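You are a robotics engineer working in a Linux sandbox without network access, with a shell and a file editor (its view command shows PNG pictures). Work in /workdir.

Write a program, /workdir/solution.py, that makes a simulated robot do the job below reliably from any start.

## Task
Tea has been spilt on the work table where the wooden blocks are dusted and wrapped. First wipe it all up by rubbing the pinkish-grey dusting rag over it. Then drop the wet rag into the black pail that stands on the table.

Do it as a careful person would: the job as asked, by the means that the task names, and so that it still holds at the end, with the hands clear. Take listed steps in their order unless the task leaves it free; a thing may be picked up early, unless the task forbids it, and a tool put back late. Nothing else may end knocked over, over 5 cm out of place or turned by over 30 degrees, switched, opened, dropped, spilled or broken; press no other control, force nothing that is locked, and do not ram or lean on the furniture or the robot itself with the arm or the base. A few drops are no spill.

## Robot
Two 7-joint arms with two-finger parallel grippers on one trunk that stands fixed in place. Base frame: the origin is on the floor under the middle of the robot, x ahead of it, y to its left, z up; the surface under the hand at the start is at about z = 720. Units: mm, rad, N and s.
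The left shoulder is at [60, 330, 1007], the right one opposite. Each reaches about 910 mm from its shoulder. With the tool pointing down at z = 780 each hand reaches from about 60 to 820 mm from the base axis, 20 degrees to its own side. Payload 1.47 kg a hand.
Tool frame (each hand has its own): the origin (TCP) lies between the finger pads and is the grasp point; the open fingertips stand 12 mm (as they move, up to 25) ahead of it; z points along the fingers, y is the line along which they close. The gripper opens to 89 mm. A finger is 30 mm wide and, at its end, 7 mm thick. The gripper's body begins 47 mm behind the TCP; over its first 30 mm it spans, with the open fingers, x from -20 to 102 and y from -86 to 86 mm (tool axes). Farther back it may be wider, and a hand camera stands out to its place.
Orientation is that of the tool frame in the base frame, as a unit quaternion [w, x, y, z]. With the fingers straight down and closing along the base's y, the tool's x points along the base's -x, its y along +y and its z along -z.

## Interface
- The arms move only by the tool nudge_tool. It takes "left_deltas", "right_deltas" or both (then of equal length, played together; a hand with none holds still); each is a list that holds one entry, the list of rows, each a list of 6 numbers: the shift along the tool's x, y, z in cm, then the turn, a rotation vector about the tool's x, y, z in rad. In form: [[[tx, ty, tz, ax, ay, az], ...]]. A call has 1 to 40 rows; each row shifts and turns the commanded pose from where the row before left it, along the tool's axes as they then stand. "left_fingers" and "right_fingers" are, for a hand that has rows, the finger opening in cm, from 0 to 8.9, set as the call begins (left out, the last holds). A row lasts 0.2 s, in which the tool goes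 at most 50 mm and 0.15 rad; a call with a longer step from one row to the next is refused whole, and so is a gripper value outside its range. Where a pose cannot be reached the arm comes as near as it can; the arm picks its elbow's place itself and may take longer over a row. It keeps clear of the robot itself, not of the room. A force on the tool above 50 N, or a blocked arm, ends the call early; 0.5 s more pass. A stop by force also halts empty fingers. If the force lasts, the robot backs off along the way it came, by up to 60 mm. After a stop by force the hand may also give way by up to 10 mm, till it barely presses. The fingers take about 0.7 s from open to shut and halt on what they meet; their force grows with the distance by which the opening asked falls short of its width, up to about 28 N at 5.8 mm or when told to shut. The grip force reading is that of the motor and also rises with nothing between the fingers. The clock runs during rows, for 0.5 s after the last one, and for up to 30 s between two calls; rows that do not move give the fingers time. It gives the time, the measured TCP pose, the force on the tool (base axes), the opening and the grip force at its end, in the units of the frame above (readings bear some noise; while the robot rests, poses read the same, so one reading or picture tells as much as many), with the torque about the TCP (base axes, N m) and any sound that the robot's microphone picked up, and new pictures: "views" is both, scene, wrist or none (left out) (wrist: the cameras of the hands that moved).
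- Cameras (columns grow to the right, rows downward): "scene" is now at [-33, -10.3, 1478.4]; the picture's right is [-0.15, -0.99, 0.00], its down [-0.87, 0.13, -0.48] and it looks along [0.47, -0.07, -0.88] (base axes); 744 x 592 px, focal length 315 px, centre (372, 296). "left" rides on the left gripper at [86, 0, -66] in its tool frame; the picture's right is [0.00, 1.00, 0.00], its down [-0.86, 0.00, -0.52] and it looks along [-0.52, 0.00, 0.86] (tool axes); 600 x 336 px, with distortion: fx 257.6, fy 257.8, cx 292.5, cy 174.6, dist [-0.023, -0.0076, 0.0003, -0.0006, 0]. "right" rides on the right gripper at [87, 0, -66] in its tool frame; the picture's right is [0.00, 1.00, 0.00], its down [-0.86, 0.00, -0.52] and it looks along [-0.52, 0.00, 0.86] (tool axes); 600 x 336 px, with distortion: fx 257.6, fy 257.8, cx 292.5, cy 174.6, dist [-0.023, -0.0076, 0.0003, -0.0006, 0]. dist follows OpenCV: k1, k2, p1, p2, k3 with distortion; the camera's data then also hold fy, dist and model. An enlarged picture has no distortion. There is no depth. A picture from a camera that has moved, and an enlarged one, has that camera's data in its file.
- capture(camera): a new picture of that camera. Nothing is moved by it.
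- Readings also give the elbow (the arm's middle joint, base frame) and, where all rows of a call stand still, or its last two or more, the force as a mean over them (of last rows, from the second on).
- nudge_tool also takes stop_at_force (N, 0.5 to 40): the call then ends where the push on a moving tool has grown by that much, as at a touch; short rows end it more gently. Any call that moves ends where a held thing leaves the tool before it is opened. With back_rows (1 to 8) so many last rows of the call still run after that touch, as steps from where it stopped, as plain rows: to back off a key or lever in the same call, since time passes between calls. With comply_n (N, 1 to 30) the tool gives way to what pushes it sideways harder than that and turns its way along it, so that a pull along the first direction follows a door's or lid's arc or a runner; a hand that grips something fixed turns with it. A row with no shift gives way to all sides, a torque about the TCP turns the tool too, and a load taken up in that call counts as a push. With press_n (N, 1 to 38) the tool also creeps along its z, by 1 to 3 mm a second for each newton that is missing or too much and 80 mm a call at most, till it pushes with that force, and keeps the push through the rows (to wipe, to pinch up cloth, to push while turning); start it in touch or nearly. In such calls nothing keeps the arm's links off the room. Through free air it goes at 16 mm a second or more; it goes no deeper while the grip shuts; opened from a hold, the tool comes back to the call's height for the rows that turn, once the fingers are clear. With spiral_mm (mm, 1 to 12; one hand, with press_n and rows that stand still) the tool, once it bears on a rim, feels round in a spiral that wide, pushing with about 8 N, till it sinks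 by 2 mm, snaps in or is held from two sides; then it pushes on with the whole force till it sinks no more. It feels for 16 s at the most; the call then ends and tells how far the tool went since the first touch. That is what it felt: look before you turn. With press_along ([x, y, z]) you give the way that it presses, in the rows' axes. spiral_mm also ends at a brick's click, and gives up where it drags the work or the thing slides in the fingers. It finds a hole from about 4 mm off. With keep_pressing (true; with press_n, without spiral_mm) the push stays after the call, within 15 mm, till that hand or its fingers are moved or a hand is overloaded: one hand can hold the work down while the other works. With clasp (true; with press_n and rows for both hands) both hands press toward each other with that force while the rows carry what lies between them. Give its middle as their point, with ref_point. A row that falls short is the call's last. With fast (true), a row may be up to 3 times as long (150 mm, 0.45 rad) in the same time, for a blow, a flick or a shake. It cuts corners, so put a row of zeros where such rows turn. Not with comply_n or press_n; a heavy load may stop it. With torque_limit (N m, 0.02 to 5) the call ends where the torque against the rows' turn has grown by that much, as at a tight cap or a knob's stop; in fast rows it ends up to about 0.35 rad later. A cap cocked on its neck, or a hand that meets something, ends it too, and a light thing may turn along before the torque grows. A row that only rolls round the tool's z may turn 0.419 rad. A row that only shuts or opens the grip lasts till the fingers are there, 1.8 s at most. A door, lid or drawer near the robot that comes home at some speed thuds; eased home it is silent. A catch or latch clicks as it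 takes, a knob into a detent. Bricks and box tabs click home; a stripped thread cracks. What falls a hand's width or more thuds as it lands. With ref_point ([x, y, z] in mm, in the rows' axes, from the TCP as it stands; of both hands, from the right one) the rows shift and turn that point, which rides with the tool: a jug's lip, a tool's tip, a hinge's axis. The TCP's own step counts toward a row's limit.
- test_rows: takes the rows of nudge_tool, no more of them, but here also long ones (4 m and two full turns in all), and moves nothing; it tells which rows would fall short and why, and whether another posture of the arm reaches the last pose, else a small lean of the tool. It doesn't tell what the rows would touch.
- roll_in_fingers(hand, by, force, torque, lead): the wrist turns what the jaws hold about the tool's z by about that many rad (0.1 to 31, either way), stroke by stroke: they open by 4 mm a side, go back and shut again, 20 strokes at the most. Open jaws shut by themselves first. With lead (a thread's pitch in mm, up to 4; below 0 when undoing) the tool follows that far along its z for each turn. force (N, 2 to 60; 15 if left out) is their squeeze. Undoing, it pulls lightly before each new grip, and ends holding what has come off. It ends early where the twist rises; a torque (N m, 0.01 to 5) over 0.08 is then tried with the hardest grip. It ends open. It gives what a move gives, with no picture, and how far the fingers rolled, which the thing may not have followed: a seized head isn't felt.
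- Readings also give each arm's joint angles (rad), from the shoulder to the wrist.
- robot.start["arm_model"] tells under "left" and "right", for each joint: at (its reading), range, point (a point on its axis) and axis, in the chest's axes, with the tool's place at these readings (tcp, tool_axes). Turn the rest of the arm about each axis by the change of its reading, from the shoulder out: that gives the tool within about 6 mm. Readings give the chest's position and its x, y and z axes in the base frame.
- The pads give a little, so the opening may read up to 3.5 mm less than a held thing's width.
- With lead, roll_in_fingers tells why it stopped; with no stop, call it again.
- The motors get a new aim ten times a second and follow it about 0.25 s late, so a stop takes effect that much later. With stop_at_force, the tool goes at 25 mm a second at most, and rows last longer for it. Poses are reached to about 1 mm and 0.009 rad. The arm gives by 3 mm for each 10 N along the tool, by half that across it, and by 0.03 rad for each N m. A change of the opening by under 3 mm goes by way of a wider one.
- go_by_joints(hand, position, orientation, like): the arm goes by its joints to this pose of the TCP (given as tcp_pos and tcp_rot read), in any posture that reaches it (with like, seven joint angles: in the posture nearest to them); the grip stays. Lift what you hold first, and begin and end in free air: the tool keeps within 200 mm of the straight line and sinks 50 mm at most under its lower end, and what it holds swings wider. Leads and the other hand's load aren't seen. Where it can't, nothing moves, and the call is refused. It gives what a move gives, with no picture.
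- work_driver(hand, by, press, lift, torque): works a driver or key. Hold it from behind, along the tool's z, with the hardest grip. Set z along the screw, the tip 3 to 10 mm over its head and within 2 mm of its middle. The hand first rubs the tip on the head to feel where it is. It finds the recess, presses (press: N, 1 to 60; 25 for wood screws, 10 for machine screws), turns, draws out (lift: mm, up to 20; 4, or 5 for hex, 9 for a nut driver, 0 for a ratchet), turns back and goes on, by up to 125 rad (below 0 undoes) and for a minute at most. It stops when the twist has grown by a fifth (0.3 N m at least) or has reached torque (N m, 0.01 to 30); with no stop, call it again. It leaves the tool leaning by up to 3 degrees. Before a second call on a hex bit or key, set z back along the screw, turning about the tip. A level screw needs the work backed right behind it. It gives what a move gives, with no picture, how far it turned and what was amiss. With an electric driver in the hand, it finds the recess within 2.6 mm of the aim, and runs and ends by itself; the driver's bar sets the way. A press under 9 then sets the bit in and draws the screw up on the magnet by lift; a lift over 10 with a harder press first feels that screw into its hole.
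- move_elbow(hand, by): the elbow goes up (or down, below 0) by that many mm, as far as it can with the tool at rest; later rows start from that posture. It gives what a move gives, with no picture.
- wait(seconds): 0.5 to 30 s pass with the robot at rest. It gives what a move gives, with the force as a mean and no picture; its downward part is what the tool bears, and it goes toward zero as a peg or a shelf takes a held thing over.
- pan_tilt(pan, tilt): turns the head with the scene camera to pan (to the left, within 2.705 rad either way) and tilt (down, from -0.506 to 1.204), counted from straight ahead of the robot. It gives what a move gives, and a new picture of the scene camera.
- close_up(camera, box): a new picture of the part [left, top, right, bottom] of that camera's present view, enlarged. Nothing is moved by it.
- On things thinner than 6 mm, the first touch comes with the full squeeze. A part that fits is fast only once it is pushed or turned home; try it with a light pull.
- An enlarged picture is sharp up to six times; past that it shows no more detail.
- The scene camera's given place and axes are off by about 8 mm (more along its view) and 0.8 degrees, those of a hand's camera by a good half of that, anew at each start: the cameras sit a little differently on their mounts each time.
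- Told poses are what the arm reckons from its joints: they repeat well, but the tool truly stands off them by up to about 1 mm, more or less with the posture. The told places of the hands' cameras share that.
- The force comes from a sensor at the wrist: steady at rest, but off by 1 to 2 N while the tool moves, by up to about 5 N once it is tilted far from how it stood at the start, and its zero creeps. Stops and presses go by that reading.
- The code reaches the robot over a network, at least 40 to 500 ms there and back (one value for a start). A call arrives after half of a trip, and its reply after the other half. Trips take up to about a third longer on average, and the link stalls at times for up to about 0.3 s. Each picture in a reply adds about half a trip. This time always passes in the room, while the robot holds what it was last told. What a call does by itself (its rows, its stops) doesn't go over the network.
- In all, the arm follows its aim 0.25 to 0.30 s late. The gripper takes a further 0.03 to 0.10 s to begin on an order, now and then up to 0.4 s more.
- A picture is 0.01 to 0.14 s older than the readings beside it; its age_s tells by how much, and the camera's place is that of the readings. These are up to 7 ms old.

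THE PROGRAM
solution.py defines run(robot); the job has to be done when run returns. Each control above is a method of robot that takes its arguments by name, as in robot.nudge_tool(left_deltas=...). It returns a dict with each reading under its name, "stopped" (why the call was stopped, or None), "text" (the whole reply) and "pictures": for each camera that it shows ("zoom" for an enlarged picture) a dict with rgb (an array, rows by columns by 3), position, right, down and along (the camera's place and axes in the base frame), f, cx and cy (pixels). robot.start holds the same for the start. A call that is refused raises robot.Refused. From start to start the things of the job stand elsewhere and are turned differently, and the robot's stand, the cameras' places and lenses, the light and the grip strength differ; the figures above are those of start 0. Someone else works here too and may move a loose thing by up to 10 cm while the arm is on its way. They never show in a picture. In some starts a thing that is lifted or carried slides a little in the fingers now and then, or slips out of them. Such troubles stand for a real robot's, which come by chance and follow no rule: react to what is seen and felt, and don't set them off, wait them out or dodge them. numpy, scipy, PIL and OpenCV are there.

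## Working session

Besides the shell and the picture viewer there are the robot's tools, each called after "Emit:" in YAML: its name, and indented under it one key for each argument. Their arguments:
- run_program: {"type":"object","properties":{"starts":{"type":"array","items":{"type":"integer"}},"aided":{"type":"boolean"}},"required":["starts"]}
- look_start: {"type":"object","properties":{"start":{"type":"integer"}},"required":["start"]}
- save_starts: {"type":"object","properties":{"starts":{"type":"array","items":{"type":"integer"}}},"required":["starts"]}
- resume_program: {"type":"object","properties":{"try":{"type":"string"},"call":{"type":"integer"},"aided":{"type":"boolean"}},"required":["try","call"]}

Start 0 reads:
time_s: 0.0
left_tcp_pos: [389.6, 36.8, 1183.1]
left_tcp_rot: [0.0, -0.001, 1.0, 0.0]
left_ft_force: [0.0, 0.0, 0.0]
left_moment: [0.0, 0.0, 0.0]
left_gripper_width: 88.7
left_finger_force: 0.0
left_joint angles: [0.55, -0.051, 0.169, 1.471, 0.009, 1.721, -2.421]
left_elbow: [87.0, 303.0, 1302.2]
right_tcp_pos: [288.1, -264.9, 1249.9]
right_tcp_rot: [-0.001, 0.001, 1.0, 0.0]
right_ft_force: [0.0, 0.0, 0.0]
right_moment: [0.0, 0.0, 0.0]
right_gripper_width: 88.7
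right_finger_force: 0.0
right_joint angles: [1.141, -0.677, -0.379, 1.693, -0.267, 2.075, -2.431]
right_elbow: [16.8, -470.0, 1266.0]
chest position: [0.1, 0.1, 1007.0]
chest axes: [[1.0, -0.0002, 0.0], [0.0002, 1.0, 0.0], [0.0, 0.0, 1.0]]
head pan, tilt: [-0.147, 1.075]
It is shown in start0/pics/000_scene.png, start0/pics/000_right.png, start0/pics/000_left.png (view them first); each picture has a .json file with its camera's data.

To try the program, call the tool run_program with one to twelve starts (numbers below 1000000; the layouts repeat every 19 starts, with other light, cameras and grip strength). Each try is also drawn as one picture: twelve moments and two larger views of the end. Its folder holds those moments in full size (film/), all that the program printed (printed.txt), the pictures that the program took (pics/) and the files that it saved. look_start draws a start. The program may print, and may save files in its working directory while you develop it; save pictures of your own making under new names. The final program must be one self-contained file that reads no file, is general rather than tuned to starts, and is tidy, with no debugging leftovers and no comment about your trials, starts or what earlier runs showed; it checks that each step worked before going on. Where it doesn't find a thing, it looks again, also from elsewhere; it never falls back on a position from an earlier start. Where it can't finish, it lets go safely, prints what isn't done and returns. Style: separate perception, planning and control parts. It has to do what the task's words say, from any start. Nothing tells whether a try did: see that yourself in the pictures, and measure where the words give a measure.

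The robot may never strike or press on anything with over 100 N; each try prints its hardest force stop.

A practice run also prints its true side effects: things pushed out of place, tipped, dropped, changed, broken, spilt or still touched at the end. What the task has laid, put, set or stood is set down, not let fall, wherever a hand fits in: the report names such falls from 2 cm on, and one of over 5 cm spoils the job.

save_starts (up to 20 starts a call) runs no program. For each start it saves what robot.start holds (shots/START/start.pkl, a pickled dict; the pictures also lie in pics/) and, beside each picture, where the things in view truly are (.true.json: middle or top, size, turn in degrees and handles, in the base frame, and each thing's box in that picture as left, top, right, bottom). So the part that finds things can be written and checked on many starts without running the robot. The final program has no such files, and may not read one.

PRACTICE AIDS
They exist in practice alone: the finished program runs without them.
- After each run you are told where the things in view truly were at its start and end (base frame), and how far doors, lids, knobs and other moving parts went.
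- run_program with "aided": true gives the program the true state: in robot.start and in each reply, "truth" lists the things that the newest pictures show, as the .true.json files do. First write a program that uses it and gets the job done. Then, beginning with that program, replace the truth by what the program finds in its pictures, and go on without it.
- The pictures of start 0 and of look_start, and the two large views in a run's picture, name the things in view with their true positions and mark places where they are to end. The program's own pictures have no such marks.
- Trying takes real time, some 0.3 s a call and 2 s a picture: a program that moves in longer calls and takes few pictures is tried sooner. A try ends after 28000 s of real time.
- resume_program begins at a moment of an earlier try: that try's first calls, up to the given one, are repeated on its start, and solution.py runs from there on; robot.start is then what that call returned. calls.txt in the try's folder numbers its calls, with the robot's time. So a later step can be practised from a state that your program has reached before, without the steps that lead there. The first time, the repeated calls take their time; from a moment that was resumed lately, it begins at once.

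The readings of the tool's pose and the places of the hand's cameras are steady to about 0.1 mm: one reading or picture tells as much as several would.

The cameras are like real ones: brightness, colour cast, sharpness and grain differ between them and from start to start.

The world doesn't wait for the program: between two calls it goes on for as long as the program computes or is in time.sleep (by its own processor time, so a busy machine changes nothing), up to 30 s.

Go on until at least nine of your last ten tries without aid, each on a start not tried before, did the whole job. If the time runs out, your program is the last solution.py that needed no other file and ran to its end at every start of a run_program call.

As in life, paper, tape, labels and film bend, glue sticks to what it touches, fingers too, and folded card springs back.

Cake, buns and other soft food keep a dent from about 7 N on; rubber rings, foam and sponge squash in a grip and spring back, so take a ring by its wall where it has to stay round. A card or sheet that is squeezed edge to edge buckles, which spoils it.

```bash
cd /workdir; ls -laR . | head -50; cat start0/pics/*.json; nproc; free -g; python3 -c "import cv2, scipy, numpy; print(cv2.__version__, scipy.__version__, numpy.__version__)"; pip list 2>/dev/null
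```

```text
.:
total 16
drwxr-xr-x  4 agent agent 4096 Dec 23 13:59 .
drwxr-xr-x 22 root  root  4096 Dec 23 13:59 ..
drwxr-xr-x  2 agent agent 4096 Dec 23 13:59 pics
drwxr-xr-x  3 agent agent 4096 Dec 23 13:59 start0

./pics:
total 8
drwxr-xr-x 2 agent agent 4096 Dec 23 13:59 .
drwxr-xr-x 4 agent agent 4096 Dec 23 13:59 ..

./start0:
total 12
drwxr-xr-x 3 agent agent 4096 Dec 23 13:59 .
drwxr-xr-x 4 agent agent 4096 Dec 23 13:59 ..
drwxr-xr-x 2 agent agent 4096 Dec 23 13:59 pics

./start0/pics:
total 1188
drwxr-xr-x 2 agent agent   4096 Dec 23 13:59 .
drwxr-xr-x 3 agent agent   4096 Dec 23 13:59 ..
-rw-r--r-- 1 agent agent    270 Jan  1  1970 000_left.json
-rw-r--r-- 1 agent agent 311054 Jan  1  1970 000_left.png
-rw-r--r-- 1 agent agent    273 Jan  1  1970 000_right.json
-rw-r--r-- 1 agent agent 292105 Jan  1  1970 000_right.png
-rw-r--r-- 1 agent agent    195 Jan  1  1970 000_scene.json
-rw-r--r-- 1 agent agent 585991 Jan  1  1970 000_scene.png
{"position": [302.9, 37.2, 1248.3], "right": [-0.0007, 1.0, 0.0001], "down": [0.8556, 0.0005, 0.5176], "along": [0.5176, 0.0004, -0.8556], "f": 257.6, "cx": 292.5, "cy": 174.6, "fy": 257.8, "dist": [-0.023, -0.0076, 0.0003, -0.0006, 0], "model": "radial", "age_s": 0.09}{"position": [201.1, -264.6, 1316.6], "right": [0.0017, 1.0, 0.0014], "down": [0.8561, -0.0022, 0.5168], "along": [0.5168, 0.0003, -0.8561], "f": 257.6, "cx": 292.5, "cy": 174.6, "fy": 257.8, "dist": [-0.023, -0.0076, 0.0003, -0.0006, 0], "model": "radial", "age_s": 0.091}{"position": [-33.0, -10.3, 1478.4], "right": [-0.1471, -0.9891, 0.0], "down": [-0.8704, 0.1295, -0.4751], "along": [0.4699, -0.0699, -0.8799], "f": 315.2, "cx": 372.0, "cy": 296.0, "age_s": 0.1}2
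               total        used        free      shared  buff/cache   available
Mem:               3           0           3           0           0           3
Swap:              0           0           0
4.12.0 1.16.1 2.3.5
```

View /workdir/start0/pics/000_scene.png

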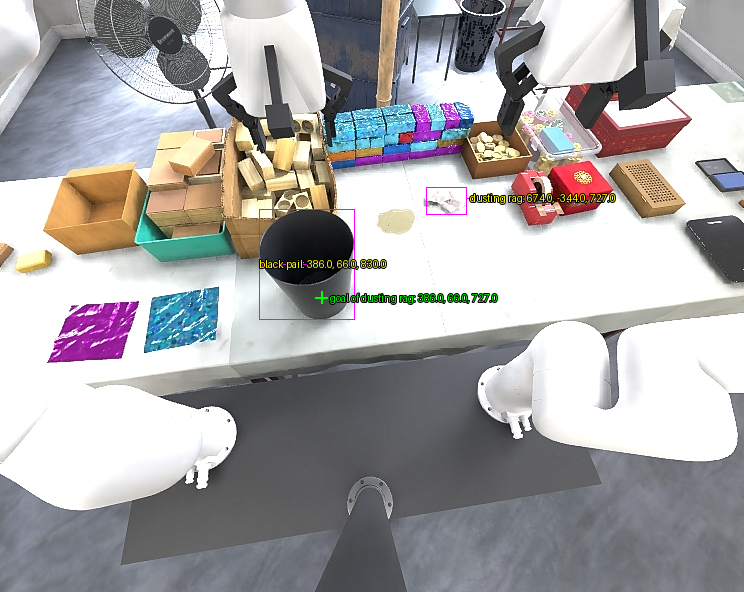

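View /workdir/start0/pics/000_right.png

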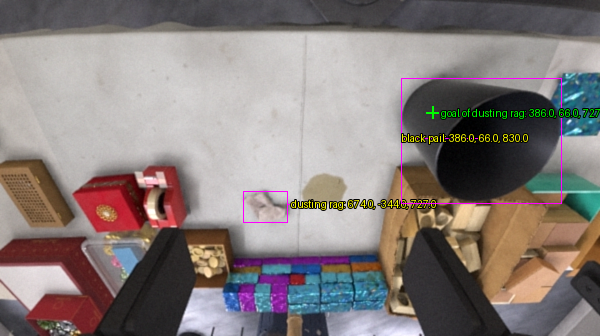

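View /workdir/start0/pics/000_left.png

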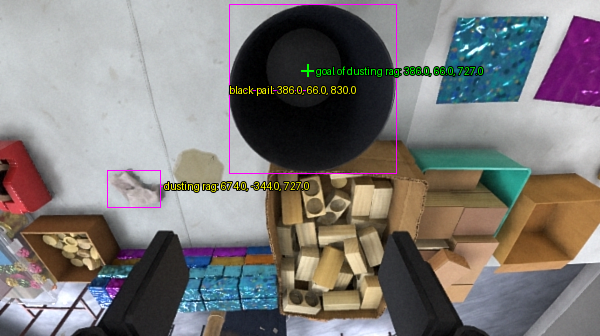

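Emit:
save_starts:
  starts: [0,1,2,3,4,5,6,7,8,9,10,11,12,13,14,15,16,17,18,19]

```text
shots/0: start.pkl, pics/000_scene.true.json, pics/000_right.true.json, pics/000_left.true.json
shots/1: start.pkl, pics/000_scene.true.json, pics/000_right.true.json, pics/000_left.true.json
shots/2: start.pkl, pics/000_scene.true.json, pics/000_right.true.json, pics/000_left.true.json
shots/3: start.pkl, pics/000_scene.true.json, pics/000_right.true.json, pics/000_left.true.json
shots/4: start.pkl, pics/000_scene.true.json, pics/000_right.true.json, pics/000_left.true.json
shots/5: start.pkl, pics/000_scene.true.json, pics/000_right.true.json, pics/000_left.true.json
shots/6: start.pkl, pics/000_scene.true.json, pics/000_right.true.json, pics/000_left.true.json
shots/7: start.pkl, pics/000_scene.true.json, pics/000_right.true.json, pics/000_left.true.json
shots/8: start.pkl, pics/000_scene.true.json, pics/000_right.true.json, pics/000_left.true.json
shots/9: start.pkl, pics/000_scene.true.json, pics/000_right.true.json, pics/000_left.true.json
shots/10: start.pkl, pics/000_scene.true.json, pics/000_right.true.json, pics/000_left.true.json
shots/11: start.pkl, pics/000_scene.true.json, pics/000_right.true.json, pics/000_left.true.json
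shots/12: start.pkl, pics/000_scene.true.json, pics/000_right.true.json, pics/000_left.true.json
shots/13: start.pkl, pics/000_scene.true.json, pics/000_right.true.json, pics/000_left.true.json
shots/14: start.pkl, pics/000_scene.true.json, pics/000_right.true.json, pics/000_left.true.json
shots/15: start.pkl, pics/000_scene.true.json, pics/000_right.true.json, pics/000_left.true.json
shots/16: start.pkl, pics/000_scene.true.json, pics/000_right.true.json, pics/000_left.true.json
shots/17: start.pkl, pics/000_scene.true.json, pics/000_right.true.json, pics/000_left.true.json
shots/18: start.pkl, pics/000_scene.true.json, pics/000_right.true.json, pics/000_left.true.json
shots/19: start.pkl, pics/000_scene.true.json, pics/000_right.true.json, pics/000_left.true.json
```

```bash
cd /workdir; ls shots/0 shots/0/pics; cat shots/0/pics/000_scene.true.json; echo; python3 -c "
import pickle,json
d=pickle.load(open('shots/0/start.pkl','rb'))
for k,v in d.items():
    if k=='pictures':
        for c,p in v.items(): print(c,{a:(b if a!='rgb' else b.shape) for a,b in p.items()})
    else: print(k,repr(v))
for i in range(20):
    d=pickle.load(open(f'shots/{i}/start.pkl','rb'))
    print(i,d['left_tcp_pos'],d['right_tcp_pos'],d['left_tcp_rot'],d['pictures']['scene']['position'],d.get('head pan, tilt'), d.get('chest position'))
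    print('   ',open(f'shots/{i}/pics/000_scene.true.json').read())
"
```

```text
shots/0:
pics
start.pkl

shots/0/pics:
000_left.json
000_left.png
000_left.true.json
000_right.json
000_right.png
000_right.true.json
000_scene.json
000_scene.png
000_scene.true.json
{"time_s": 0.0, "things": [{"name": "dusting rag", "centre": [674.0, -344.0, 727.0], "corners": [[718.0, -367.0, 727.0], [698.0, -290.0, 728.0], [612.0, -351.0, 729.0], [639.0, -406.0, 727.0]], "top_z": 740.0, "own_corners": [[644.0, -391.0, 730.0], [621.0, -381.0, 722.0], [664.0, -323.0, 731.0], [651.0, -299.0, 721.0]], "lies_open": 0.32, "box": [426, 187, 466, 214]}, {"name": "black pail", "centre": [386.0, 66.0, 830.0], "size": [200.0, 195.0, 220.0], "yaw": 176.0, "tilt": 0, "foot_top_z": [720.0, 940.0], "box": [259, 209, 354, 319]}]}
stopped None
text 'time_s: 0.0\nleft_tcp_pos: [389.6, 36.8, 1183.1]\nleft_tcp_rot: [0.0, -0.001, 1.0, 0.0]\nleft_ft_force: [0.0, 0.0, 0.0]\nleft_moment: [0.0, 0.0, 0.0]\nleft_gripper_width: 88.7\nleft_finger_force: 0.0\nleft_joint angles: [0.55, -0.051, 0.169, 1.471, 0.009, 1.721, -2.421]\nleft_elbow: [87.0, 303.0, 1302.2]\nright_tcp_pos: [288.1, -264.9, 1249.9]\nright_tcp_rot: [-0.001, 0.001, 1.0, 0.0]\nright_ft_force: [0.0, 0.0, 0.0]\nright_moment: [0.0, 0.0, 0.0]\nright_gripper_width: 88.7\nright_finger_force: 0.0\nright_joint angles: [1.141, -0.677, -0.379, 1.693, -0.267, 2.075, -2.431]\nright_elbow: [16.8, -470.0, 1266.0]\nchest position: [0.1, 0.1, 1007.0]\nchest axes: [[1.0, -0.0002, 0.0], [0.0002, 1.0, 0.0], [0.0, 0.0, 1.0]]\nhead pan, tilt: [-0.147, 1.075]'
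time_s 0.0
left_tcp_pos [389.6, 36.8, 1183.1]
left_tcp_rot [0.0, -0.001, 1.0, 0.0]
left_ft_force [0.0, 0.0, 0.0]
left_moment [0.0, 0.0, 0.0]
left_gripper_width 88.7
left_finger_force 0.0
left_joint angles [0.55, -0.051, 0.169, 1.471, 0.009, 1.721, -2.421]
left_elbow [87.0, 303.0, 1302.2]
right_tcp_pos [288.1, -264.9, 1249.9]
right_tcp_rot [-0.001, 0.001, 1.0, 0.0]
right_ft_force [0.0, 0.0, 0.0]
right_moment [0.0, 0.0, 0.0]
right_gripper_width 88.7
right_finger_force 0.0
right_joint angles [1.141, -0.677, -0.379, 1.693, -0.267, 2.075, -2.431]
right_elbow [16.8, -470.0, 1266.0]
chest position [0.1, 0.1, 1007.0]
chest axes [[1.0, -0.0002, 0.0], [0.0002, 1.0, 0.0], [0.0, 0.0, 1.0]]
head pan, tilt [-0.147, 1.075]
scene {'position': array([ -33. ,  -10.3, 1478.4]), 'right': array([-0.1471, -0.9891,  0.    ]), 'down': array([-0.8704,  0.1295, -0.4751]), 'along': array([ 0.4699, -0.0699, -0.8799]), 'f': 315.2, 'cx': 372.0, 'cy': 296.0, 'age_s': 0.1, 'rgb': (592, 744, 3)}
right {'position': array([ 201.1, -264.6, 1316.6]), 'right': array([0.0017, 1.    , 0.0014]), 'down': array([ 0.8561, -0.0022,  0.5168]), 'along': array([ 5.168e-01,  3.000e-04, -8.561e-01]), 'f': 257.6, 'cx': 292.5, 'cy': 174.6, 'fy': 257.8, 'dist': array([-0.023 , -0.0076,  0.0003, -0.0006,  0.    ]), 'model': 'radial', 'age_s': 0.091, 'rgb': (336, 600, 3)}
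left {'position': array([ 302.9,   37.2, 1248.3]), 'right': array([-7.e-04,  1.e+00,  1.e-04]), 'down': array([8.556e-01, 5.000e-04, 5.176e-01]), 'along': array([ 5.176e-01,  4.000e-04, -8.556e-01]), 'f': 257.6, 'cx': 292.5, 'cy': 174.6, 'fy': 257.8, 'dist': array([-0.023 , -0.0076,  0.0003, -0.0006,  0.    ]), 'model': 'radial', 'age_s': 0.09, 'rgb': (336, 600, 3)}
arm_model {'left': {'at': [0.54943, -0.05044, 0.1686, 1.47149, 0.00925, 1.72002, -2.4213], 'range': [[-3.05433, 3.05433], [-2.02458, 2.05949], [-3.05433, 3.05433], [-0.05236, 3.15905], [-3.05433, 3.05433], [-1.65806, 3.10669], [-3.05433, 3.05433]], 'point': [[60.0, 330.0, 0.0], [60.0, 330.0, 0.0], [47.4, 337.7, 292.6], [86.9, 303.2, 295.2], [332.6, 87.3, 422.8], [332.6, 87.3, 422.8], [389.8, 37.2, 325.7]], 'axis': [[0.0, 0.0, -1.0], [0.5221, 0.8529, 0.0], [0.0431, -0.0264, -0.9987], [0.6576, 0.7533, 0.0085], [-0.7442, 0.6513, -0.1486], [0.6586, 0.7525, -0.0007], [0.0005, 0.0004, 1.0]], 'slides': [False, False, False, False, False, False, False], 'tcp': [389.7, 37.1, 175.9], 'tool_axes': [[-1.0, -0.0013, 0.0006], [-0.0013, 1.0, -0.0004], [-0.0005, -0.0004, -1.0]]}, 'right': {'at': [1.14075, -0.67736, -0.37926, 1.69314, -0.26634, 2.0752, -2.43194], 'range': [[-3.05433, 3.05433], [-2.02458, 2.05949], [-3.05433, 3.05433], [-0.05236, 3.15905], [-3.05433, 3.05433], [-1.65806, 3.10669], [-3.05433, 3.05433]], 'point': [[60.0, -330.0, 0.0], [60.0, -330.0, 0.0], [-16.6, -496.9, 228.3], [16.9, -470.5, 258.9], [230.8, -314.5, 489.7], [230.8, -314.5, 489.7], [288.4, -265.0, 392.6]], 'axis': [[0.0, 0.0, 1.0], [-0.9089, 0.417, 0.0], [-0.2613, -0.5696, 0.7793], [-0.724, 0.6496, 0.232], [0.6655, 0.5693, 0.4827], [-0.6507, 0.7593, 0.0016], [-0.0016, 0.0008, -1.0]], 'slides': [False, False, False, False, False, False, False], 'tcp':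 [288.1, -264.9, 242.8], 'tool_axes': [[-1.0, 0.001, 0.0016], [0.001, 1.0, 0.0008], [-0.0016, 0.0008, -1.0]]}}
0 [389.6, 36.8, 1183.1] [288.1, -264.9, 1249.9] [0.0, -0.001, 1.0, 0.0] [ -33.   -10.3 1478.4] [-0.147, 1.075] [0.1, 0.1, 1007.0]
    {"time_s": 0.0, "things": [{"name": "dusting rag", "centre": [674.0, -344.0, 727.0], "corners": [[718.0, -367.0, 727.0], [698.0, -290.0, 728.0], [612.0, -351.0, 729.0], [639.0, -406.0, 727.0]], "top_z": 740.0, "own_corners": [[644.0, -391.0, 730.0], [621.0, -381.0, 722.0], [664.0, -323.0, 731.0], [651.0, -299.0, 721.0]], "lies_open": 0.32, "box": [426, 187, 466, 214]}, {"name": "black pail", "centre": [386.0, 66.0, 830.0], "size": [200.0, 195.0, 220.0], "yaw": 176.0, "tilt": 0, "foot_top_z": [720.0, 940.0], "box": [259, 209, 354, 319]}]}
1 [385.4, 70.4, 1215.8] [327.1, -330.0, 1216.2] [0.0, -0.001, 1.0, 0.0] [ -21.9   16.3 1491.4] [0.202, 0.906] [0.1, -0.2, 1007.2]
    {"time_s": 0.0, "things": [{"name": "dusting rag", "centre": [674.0, -294.0, 727.0], "corners": [[718.0, -316.0, 727.0], [698.0, -239.0, 728.0], [612.0, -300.0, 729.0], [639.0, -356.0, 727.0]], "top_z": 740.0, "own_corners": [[644.0, -341.0, 730.0], [621.0, -330.0, 722.0], [664.0, -273.0, 731.0], [651.0, -249.0, 721.0]], "lies_open": 0.32, "box": [510, 281, 558, 313]}, {"name": "black pail", "centre": [389.0, 216.0, 830.0], "size": [200.0, 195.0, 220.0], "yaw": -7.0, "tilt": 0, "foot_top_z": [720.0, 940.0], "box": [257, 254, 362, 378]}]}
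2 [385.8, 68.1, 1161.6] [332.1, -207.2, 1251.5] [0.0, 0.0, 1.0, 0.0] [ -36.6  -11.2 1475.6] [-0.169, 1.119] [0.2, 0.1, 1007.2]
    {"time_s": 0.0, "things": [{"name": "dusting rag", "centre": [724.0, -294.0, 727.0], "corners": [[768.0, -317.0, 727.0], [748.0, -240.0, 728.0], [662.0, -301.0, 729.0], [689.0, -356.0, 727.0]], "top_z": 740.0, "own_corners": [[694.0, -341.0, 730.0], [671.0, -331.0, 722.0], [714.0, -273.0, 731.0], [701.0, -249.0, 721.0]], "lies_open": 0.32, "box": [398, 177, 434, 201]}, {"name": "black pail", "centre": [423.0, 142.0, 830.0], "size": [200.0, 195.0, 220.0], "yaw": 98.0, "tilt": 0, "foot_top_z": [720.0, 940.0], "box": [227, 200, 320, 303]}]}
3 [318.2, 38.1, 1253.1] [315.5, -232.0, 1183.4] [0.0, 0.0, 1.0, 0.0] [ -31.   -15.6 1481.2] [-0.216, 1.037] [-0.1, -0.0, 1006.9]
    {"time_s": 0.0, "things": [{"name": "dusting rag", "centre": [674.0, -294.0, 727.0], "corners": [[718.0, -317.0, 727.0], [698.0, -240.0, 728.0], [612.0, -301.0, 729.0], [639.0, -356.0, 727.0]], "top_z": 740.0, "own_corners": [[644.0, -341.0, 730.0], [621.0, -331.0, 722.0], [664.0, -273.0, 731.0], [651.0, -249.0, 721.0]], "lies_open": 0.32, "box": [386, 203, 427, 229]}, {"name": "black pail", "centre": [325.0, 83.0, 830.0], "size": [200.0, 195.0, 220.0], "yaw": -21.0, "tilt": 0, "foot_top_z": [720.0, 940.0], "box": [224, 254, 330, 370]}]}
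4 [458.1, 62.0, 1191.2] [313.4, -234.2, 1239.1] [-0.001, 0.002, 1.0, 0.0] [ -38.6    8.2 1473.5] [0.129, 1.148] [0.0, -0.0, 1007.0]
    {"time_s": 0.0, "things": [{"name": "dusting rag", "centre": [674.0, -244.0, 727.0], "corners": [[718.0, -267.0, 727.0], [698.0, -190.0, 728.0], [612.0, -251.0, 729.0], [639.0, -306.0, 727.0]], "top_z": 740.0, "own_corners": [[644.0, -291.0, 730.0], [621.0, -281.0, 722.0], [664.0, -223.0, 731.0], [651.0, -199.0, 721.0]], "lies_open": 0.32, "box": [457, 188, 498, 217]}, {"name": "black pail", "centre": [331.0, -28.0, 830.0], "size": [200.0, 195.0, 220.0], "yaw": 128.0, "tilt": 0, "foot_top_z": [720.0, 940.0], "box": [359, 207, 456, 318]}]}
5 [372.7, 120.5, 1243.1] [341.0, -191.9, 1157.6] [0.0, 0.0, 1.0, 0.0] [ -18.4   -3.5 1494. ] [-0.042, 0.874] [0.0, -0.0, 1007.0]
    {"time_s": 0.0, "things": [{"name": "dusting rag", "centre": [674.0, -294.0, 727.0], "corners": [[718.0, -317.0, 727.0], [698.0, -240.0, 728.0], [612.0, -301.0, 729.0], [639.0, -356.0, 727.0]], "top_z": 740.0, "own_corners": [[644.0, -341.0, 730.0], [621.0, -331.0, 722.0], [664.0, -273.0, 731.0], [651.0, -249.0, 721.0]], "lies_open": 0.32, "box": [431, 272, 466, 295]}, {"name": "black pail", "centre": [385.0, 135.0, 830.0], "size": [200.0, 195.0, 220.0], "yaw": -91.0, "tilt": 0, "foot_top_z": [720.0, 940.0], "box": [270, 284, 354, 382]}]}
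6 [389.4, 42.7, 1205.8] [290.7, -262.3, 1201.3] [0.0, 0.0, 1.0, 0.0] [ -28.1  -25.3 1487.1] [-0.33, 0.96] [0.0, 0.2, 1006.9]
    {"time_s": 0.0, "things": [{"name": "dusting rag", "centre": [674.0, -344.0, 727.0], "corners": [[718.0, -367.0, 727.0], [698.0, -290.0, 728.0], [612.0, -351.0, 729.0], [639.0, -406.0, 727.0]], "top_z": 740.0, "own_corners": [[644.0, -391.0, 730.0], [621.0, -381.0, 722.0], [664.0, -323.0, 731.0], [651.0, -299.0, 721.0]], "lies_open": 0.32, "box": [379, 225, 419, 250]}, {"name": "black pail", "centre": [330.0, 10.0, 830.0], "size": [200.0, 195.0, 220.0], "yaw": 143.0, "tilt": 0, "foot_top_z": [720.0, 940.0], "box": [247, 279, 350, 394]}]}
7 [320.2, 2.0, 1224.6] [316.7, -229.3, 1245.2] [0.0, 0.0, 1.0, 0.0] [ -30.3    5.1 1480.5] [0.072, 1.047] [0.1, 0.1, 1007.0]
    {"time_s": 0.0, "things": [{"name": "dusting rag", "centre": [674.0, -344.0, 727.0], "corners": [[718.0, -367.0, 727.0], [698.0, -290.0, 728.0], [612.0, -351.0, 729.0], [639.0, -406.0, 727.0]], "top_z": 740.0, "own_corners": [[644.0, -391.0, 730.0], [621.0, -381.0, 722.0], [664.0, -323.0, 731.0], [651.0, -299.0, 721.0]], "lies_open": 0.32, "box": [497, 205, 546, 238]}, {"name": "black pail", "centre": [362.0, 10.0, 830.0], "size": [200.0, 195.0, 220.0], "yaw": 69.0, "tilt": 0, "foot_top_z": [720.0, 940.0], "box": [324, 217, 439, 349]}]}
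8 [386.7, 61.4, 1213.0] [327.0, -329.9, 1213.0] [0.0, 0.0, 1.0, 0.0] [ -30.6    9.  1480.5] [0.126, 1.047] [0.0, 0.1, 1007.1]
    {"time_s": 0.0, "things": [{"name": "dusting rag", "centre": [674.0, -294.0, 727.0], "corners": [[718.0, -316.0, 727.0], [698.0, -239.0, 728.0], [612.0, -300.0, 729.0], [639.0, -356.0, 727.0]], "top_z": 740.0, "own_corners": [[644.0, -341.0, 730.0], [621.0, -330.0, 722.0], [664.0, -273.0, 731.0], [651.0, -249.0, 721.0]], "lies_open": 0.32, "box": [467, 228, 506, 254]}, {"name": "black pail", "centre": [332.0, 179.0, 830.0], "size": [200.0, 195.0, 220.0], "yaw": 84.0, "tilt": 0, "foot_top_z": [720.0, 940.0], "box": [266, 236, 358, 341]}]}
9 [385.5, 68.6, 1185.3] [288.9, -264.8, 1254.6] [0.0, 0.001, 1.0, 0.0] [ -30.2  -25.  1484.7] [-0.335, 0.99] [-0.1, -0.1, 1007.0]
    {"time_s": 0.0, "things": [{"name": "dusting rag", "centre": [674.0, -344.0, 727.0], "corners": [[718.0, -367.0, 727.0], [698.0, -290.0, 728.0], [612.0, -351.0, 729.0], [639.0, -406.0, 727.0]], "top_z": 740.0, "own_corners": [[644.0, -391.0, 730.0], [621.0, -381.0, 722.0], [664.0, -323.0, 731.0], [651.0, -299.0, 721.0]], "lies_open": 0.32, "box": [377, 201, 425, 230]}, {"name": "black pail", "centre": [343.0, 9.0, 830.0], "size": [200.0, 195.0, 220.0], "yaw": -6.0, "tilt": 0, "foot_top_z": [720.0, 940.0], "box": [217, 259, 340, 397]}]}
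10 [383.8, 78.6, 1161.5] [302.4, -248.8, 1194.7] [0.0, 0.0, 1.0, 0.0] [ -34.3    6.9 1476.9] [0.101, 1.098] [-0.0, -0.0, 1007.0]
    {"time_s": 0.0, "things": [{"name": "dusting rag", "centre": [674.0, -344.0, 727.0], "corners": [[718.0, -367.0, 727.0], [698.0, -290.0, 728.0], [612.0, -351.0, 729.0], [639.0, -406.0, 727.0]], "top_z": 740.0, "own_corners": [[644.0, -391.0, 730.0], [621.0, -381.0, 722.0], [664.0, -323.0, 731.0], [651.0, -299.0, 721.0]], "lies_open": 0.32, "box": [482, 202, 521, 229]}, {"name": "black pail", "centre": [325.0, 37.0, 830.0], "size": [200.0, 195.0, 220.0], "yaw": 154.0, "tilt": 0, "foot_top_z": [720.0, 940.0], "box": [330, 219, 422, 324]}]}
11 [385.4, 70.6, 1155.7] [338.2, -198.4, 1250.8] [0.0, 0.0, 1.0, 0.0] [ -37.9    9.  1474.1] [0.138, 1.14] [0.1, 0.2, 1006.9]
    {"time_s": 0.0, "things": [{"name": "dusting rag", "centre": [674.0, -294.0, 727.0], "corners": [[718.0, -317.0, 727.0], [698.0, -240.0, 728.0], [612.0, -301.0, 729.0], [639.0, -356.0, 727.0]], "top_z": 740.0, "own_corners": [[644.0, -341.0, 730.0], [621.0, -331.0, 722.0], [664.0, -273.0, 731.0], [651.0, -249.0, 721.0]], "lies_open": 0.32, "box": [491, 172, 538, 205]}, {"name": "black pail", "centre": [345.0, 88.0, 830.0], "size": [200.0, 195.0, 220.0], "yaw": -107.0, "tilt": 0, "foot_top_z": [720.0, 940.0], "box": [299, 181, 407, 306]}]}
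12 [385.4, 69.3, 1171.8] [321.7, -222.7, 1211.1] [0.0, 0.0, 1.0, 0.0] [ -19.8    7.7 1492.5] [0.094, 0.892] [-0.1, -0.1, 1007.1]
    {"time_s": 0.0, "things": [{"name": "dusting rag", "centre": [724.0, -294.0, 727.0], "corners": [[768.0, -317.0, 727.0], [748.0, -240.0, 728.0], [662.0, -301.0, 729.0], [689.0, -356.0, 727.0]], "top_z": 740.0, "own_corners": [[694.0, -341.0, 730.0], [671.0, -331.0, 722.0], [714.0, -273.0, 731.0], [701.0, -249.0, 721.0]], "lies_open": 0.32, "box": [470, 265, 510, 292]}, {"name": "black pail", "centre": [415.0, 159.0, 830.0], "size": [200.0, 195.0, 220.0], "yaw": -100.0, "tilt": 0, "foot_top_z": [720.0, 940.0], "box": [275, 266, 368, 376]}]}
13 [319.4, 23.8, 1210.4] [388.2, -436.1, 1197.6] [0.0, 0.0, 1.0, 0.002] [ -29.1   -7.4 1481.9] [-0.103, 1.028] [0.1, 0.0, 1006.9]
    {"time_s": 0.0, "things": [{"name": "dusting rag", "centre": [674.0, -344.0, 727.0], "corners": [[718.0, -367.0, 727.0], [698.0, -290.0, 728.0], [612.0, -351.0, 729.0], [639.0, -406.0, 727.0]], "top_z": 740.0, "own_corners": [[644.0, -391.0, 730.0], [621.0, -381.0, 722.0], [664.0, -323.0, 731.0], [651.0, -299.0, 721.0]], "lies_open": 0.32, "box": [439, 197, 485, 228]}, {"name": "black pail", "centre": [351.0, -112.0, 830.0], "size": [200.0, 195.0, 220.0], "yaw": -129.0, "tilt": 0, "foot_top_z": [720.0, 940.0], "box": [345, 223, 457, 352]}]}
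14 [375.3, 112.5, 1200.1] [313.8, -235.9, 1261.3] [0.001, -0.001, 1.0, 0.001] [ -25.7  -21.8 1488.6] [-0.278, 0.941] [0.0, -0.2, 1006.8]
    {"time_s": 0.0, "things": [{"name": "dusting rag", "centre": [724.0, -294.0, 727.0], "corners": [[768.0, -317.0, 727.0], [748.0, -240.0, 728.0], [662.0, -301.0, 729.0], [689.0, -356.0, 727.0]], "top_z": 740.0, "own_corners": [[694.0, -341.0, 730.0], [671.0, -331.0, 722.0], [714.0, -273.0, 731.0], [701.0, -249.0, 721.0]], "lies_open": 0.32, "box": [369, 222, 414, 250]}, {"name": "black pail", "centre": [443.0, 55.0, 830.0], "size": [200.0, 195.0, 220.0], "yaw": -2.0, "tilt": 0, "foot_top_z": [720.0, 940.0], "box": [204, 250, 316, 379]}]}
15 [378.0, 101.2, 1198.8] [326.1, -217.5, 1160.6] [0.0, 0.0, 1.0, 0.0] [ -35.3   -4.7 1475.9] [-0.07, 1.114] [-0.0, -0.0, 1006.9]
    {"time_s": 0.0, "things": [{"name": "dusting rag", "centre": [674.0, -294.0, 727.0], "corners": [[718.0, -317.0, 727.0], [698.0, -240.0, 728.0], [612.0, -301.0, 729.0], [639.0, -356.0, 727.0]], "top_z": 740.0, "own_corners": [[644.0, -341.0, 730.0], [621.0, -331.0, 722.0], [664.0, -273.0, 731.0], [651.0, -249.0, 721.0]], "lies_open": 0.32, "box": [429, 178, 469, 206]}, {"name": "black pail", "centre": [357.0, 108.0, 830.0], "size": [200.0, 195.0, 220.0], "yaw": 17.0, "tilt": 0, "foot_top_z": [720.0, 940.0], "box": [251, 202, 349, 316]}]}
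16 [318.9, 29.3, 1253.7] [357.0, -390.0, 1231.4] [0.0, 0.0, 1.0, 0.0] [ -39.2  -17.9 1474.7] [-0.279, 1.133] [-0.2, -0.0, 1007.1]
    {"time_s": 0.0, "things": [{"name": "dusting rag", "centre": [724.0, -344.0, 727.0], "corners": [[768.0, -366.0, 727.0], [748.0, -289.0, 728.0], [662.0, -350.0, 729.0], [689.0, -406.0, 727.0]], "top_z": 740.0, "own_corners": [[694.0, -391.0, 730.0], [671.0, -380.0, 722.0], [714.0, -323.0, 731.0], [701.0, -299.0, 721.0]], "lies_open": 0.32, "box": [384, 166, 420, 189]}, {"name": "black pail", "centre": [370.0, -121.0, 830.0], "size": [200.0, 195.0, 220.0], "yaw": -43.0, "tilt": 0, "foot_top_z": [720.0, 940.0], "box": [321, 197, 408, 299]}]}
17 [315.8, 48.9, 1252.8] [332.2, -207.3, 1190.2] [0.001, 0.001, 1.0, 0.001] [ -39.7   -5.7 1472.5] [-0.093, 1.166] [0.1, 0.0, 1007.1]
    {"time_s": 0.0, "things": [{"name": "dusting rag", "centre": [674.0, -294.0, 727.0], "corners": [[718.0, -317.0, 727.0], [698.0, -240.0, 728.0], [612.0, -301.0, 729.0], [639.0, -356.0, 727.0]], "top_z": 740.0, "own_corners": [[644.0, -341.0, 730.0], [621.0, -331.0, 722.0], [664.0, -273.0, 731.0], [651.0, -249.0, 721.0]], "lies_open": 0.32, "box": [417, 178, 453, 203]}, {"name": "black pail", "centre": [319.0, 35.0, 830.0], "size": [200.0, 195.0, 220.0], "yaw": 172.0, "tilt": 0, "foot_top_z": [720.0, 940.0], "box": [292, 210, 381, 310]}]}
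18 [299.7, 112.1, 1255.9] [353.9, -167.3, 1261.1] [-0.001, 0.001, 1.0, 0.0] [ -27.3   -1.7 1483.3] [-0.023, 1.009] [0.0, 0.1, 1007.1]
    {"time_s": 0.0, "things": [{"name": "dusting rag", "centre": [674.0, -244.0, 727.0], "corners": [[718.0, -267.0, 727.0], [698.0, -190.0, 728.0], [612.0, -251.0, 729.0], [639.0, -306.0, 727.0]], "top_z": 740.0, "own_corners": [[644.0, -291.0, 730.0], [621.0, -281.0, 722.0], [664.0, -223.0, 731.0], [651.0, -199.0, 721.0]], "lies_open": 0.32, "box": [427, 209, 474, 240]}, {"name": "black pail", "centre": [352.0, 99.0, 830.0], "size": [200.0, 195.0, 220.0], "yaw": -86.0, "tilt": 0, "foot_top_z": [720.0, 940.0], "box": [247, 234, 361, 363]}]}
19 [319.1, 25.6, 1224.6] [300.4, -251.3, 1235.1] [-0.001, 0.0, 1.0, 0.0] [ -24.   -26.9 1492.4] [-0.332, 0.894] [-0.2, 0.1, 1006.8]
    {"time_s": 0.0, "things": [{"name": "dusting rag", "centre": [674.0, -344.0, 727.0], "corners": [[718.0, -367.0, 727.0], [698.0, -290.0, 728.0], [612.0, -351.0, 729.0], [639.0, -406.0, 727.0]], "top_z": 740.0, "own_corners": [[644.0, -391.0, 730.0], [621.0, -381.0, 722.0], [664.0, -323.0, 731.0], [651.0, -299.0, 721.0]], "lies_open": 0.32, "box": [373, 252, 413, 276]}, {"name": "black pail", "centre": [386.0, 66.0, 830.0], "size": [200.0, 195.0, 220.0], "yaw": 176.0, "tilt": 0, "foot_top_z": [720.0, 940.0], "box": [204, 291, 310, 407]}]}
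```

```bash
cd /workdir; mkdir -p dev; cat > dev/mont.py <<'E'
import pickle,sys,numpy as np,cv2
def load(i): return pickle.load(open(f'/workdir/shots/{i}/start.pkl','rb'))
def mont(ims,cols,name):
    h=max(i.shape[0] for i in ims);w=max(i.shape[1] for i in ims)
    rows=(len(ims)+cols-1)//cols
    M=np.zeros((rows*h,cols*w,3),np.uint8)
    for k,im in enumerate(ims):
        M[(k//cols)*h:(k//cols)*h+im.shape[0],(k%cols)*w:(k%cols)*w+im.shape[1]]=im
    cv2.imwrite(name,M[...,::-1])
if __name__=='__main__':
    ims=[];ims2=[]
    for i in range(20):
        d=load(i)
        im=d['pictures']['scene']['rgb'][60:420,130:680].copy()
        cv2.putText(im,str(i),(5,25),0,0.9,(255,0,0),2); ims.append(im)
        im=d['pictures']['right']['rgb'].copy()
        cv2.putText(im,str(i),(5,25),0,0.9,(255,0,0),2); ims2.append(im)
    mont(ims[:12],3,'dev/m1.png');mont(ims[12:],3,'dev/m2.png')
    mont(ims2[:12],3,'dev/m3.png');mont(ims2[12:],3,'dev/m4.png')
E
python3 dev/mont.py
```

```text
(no output)
```

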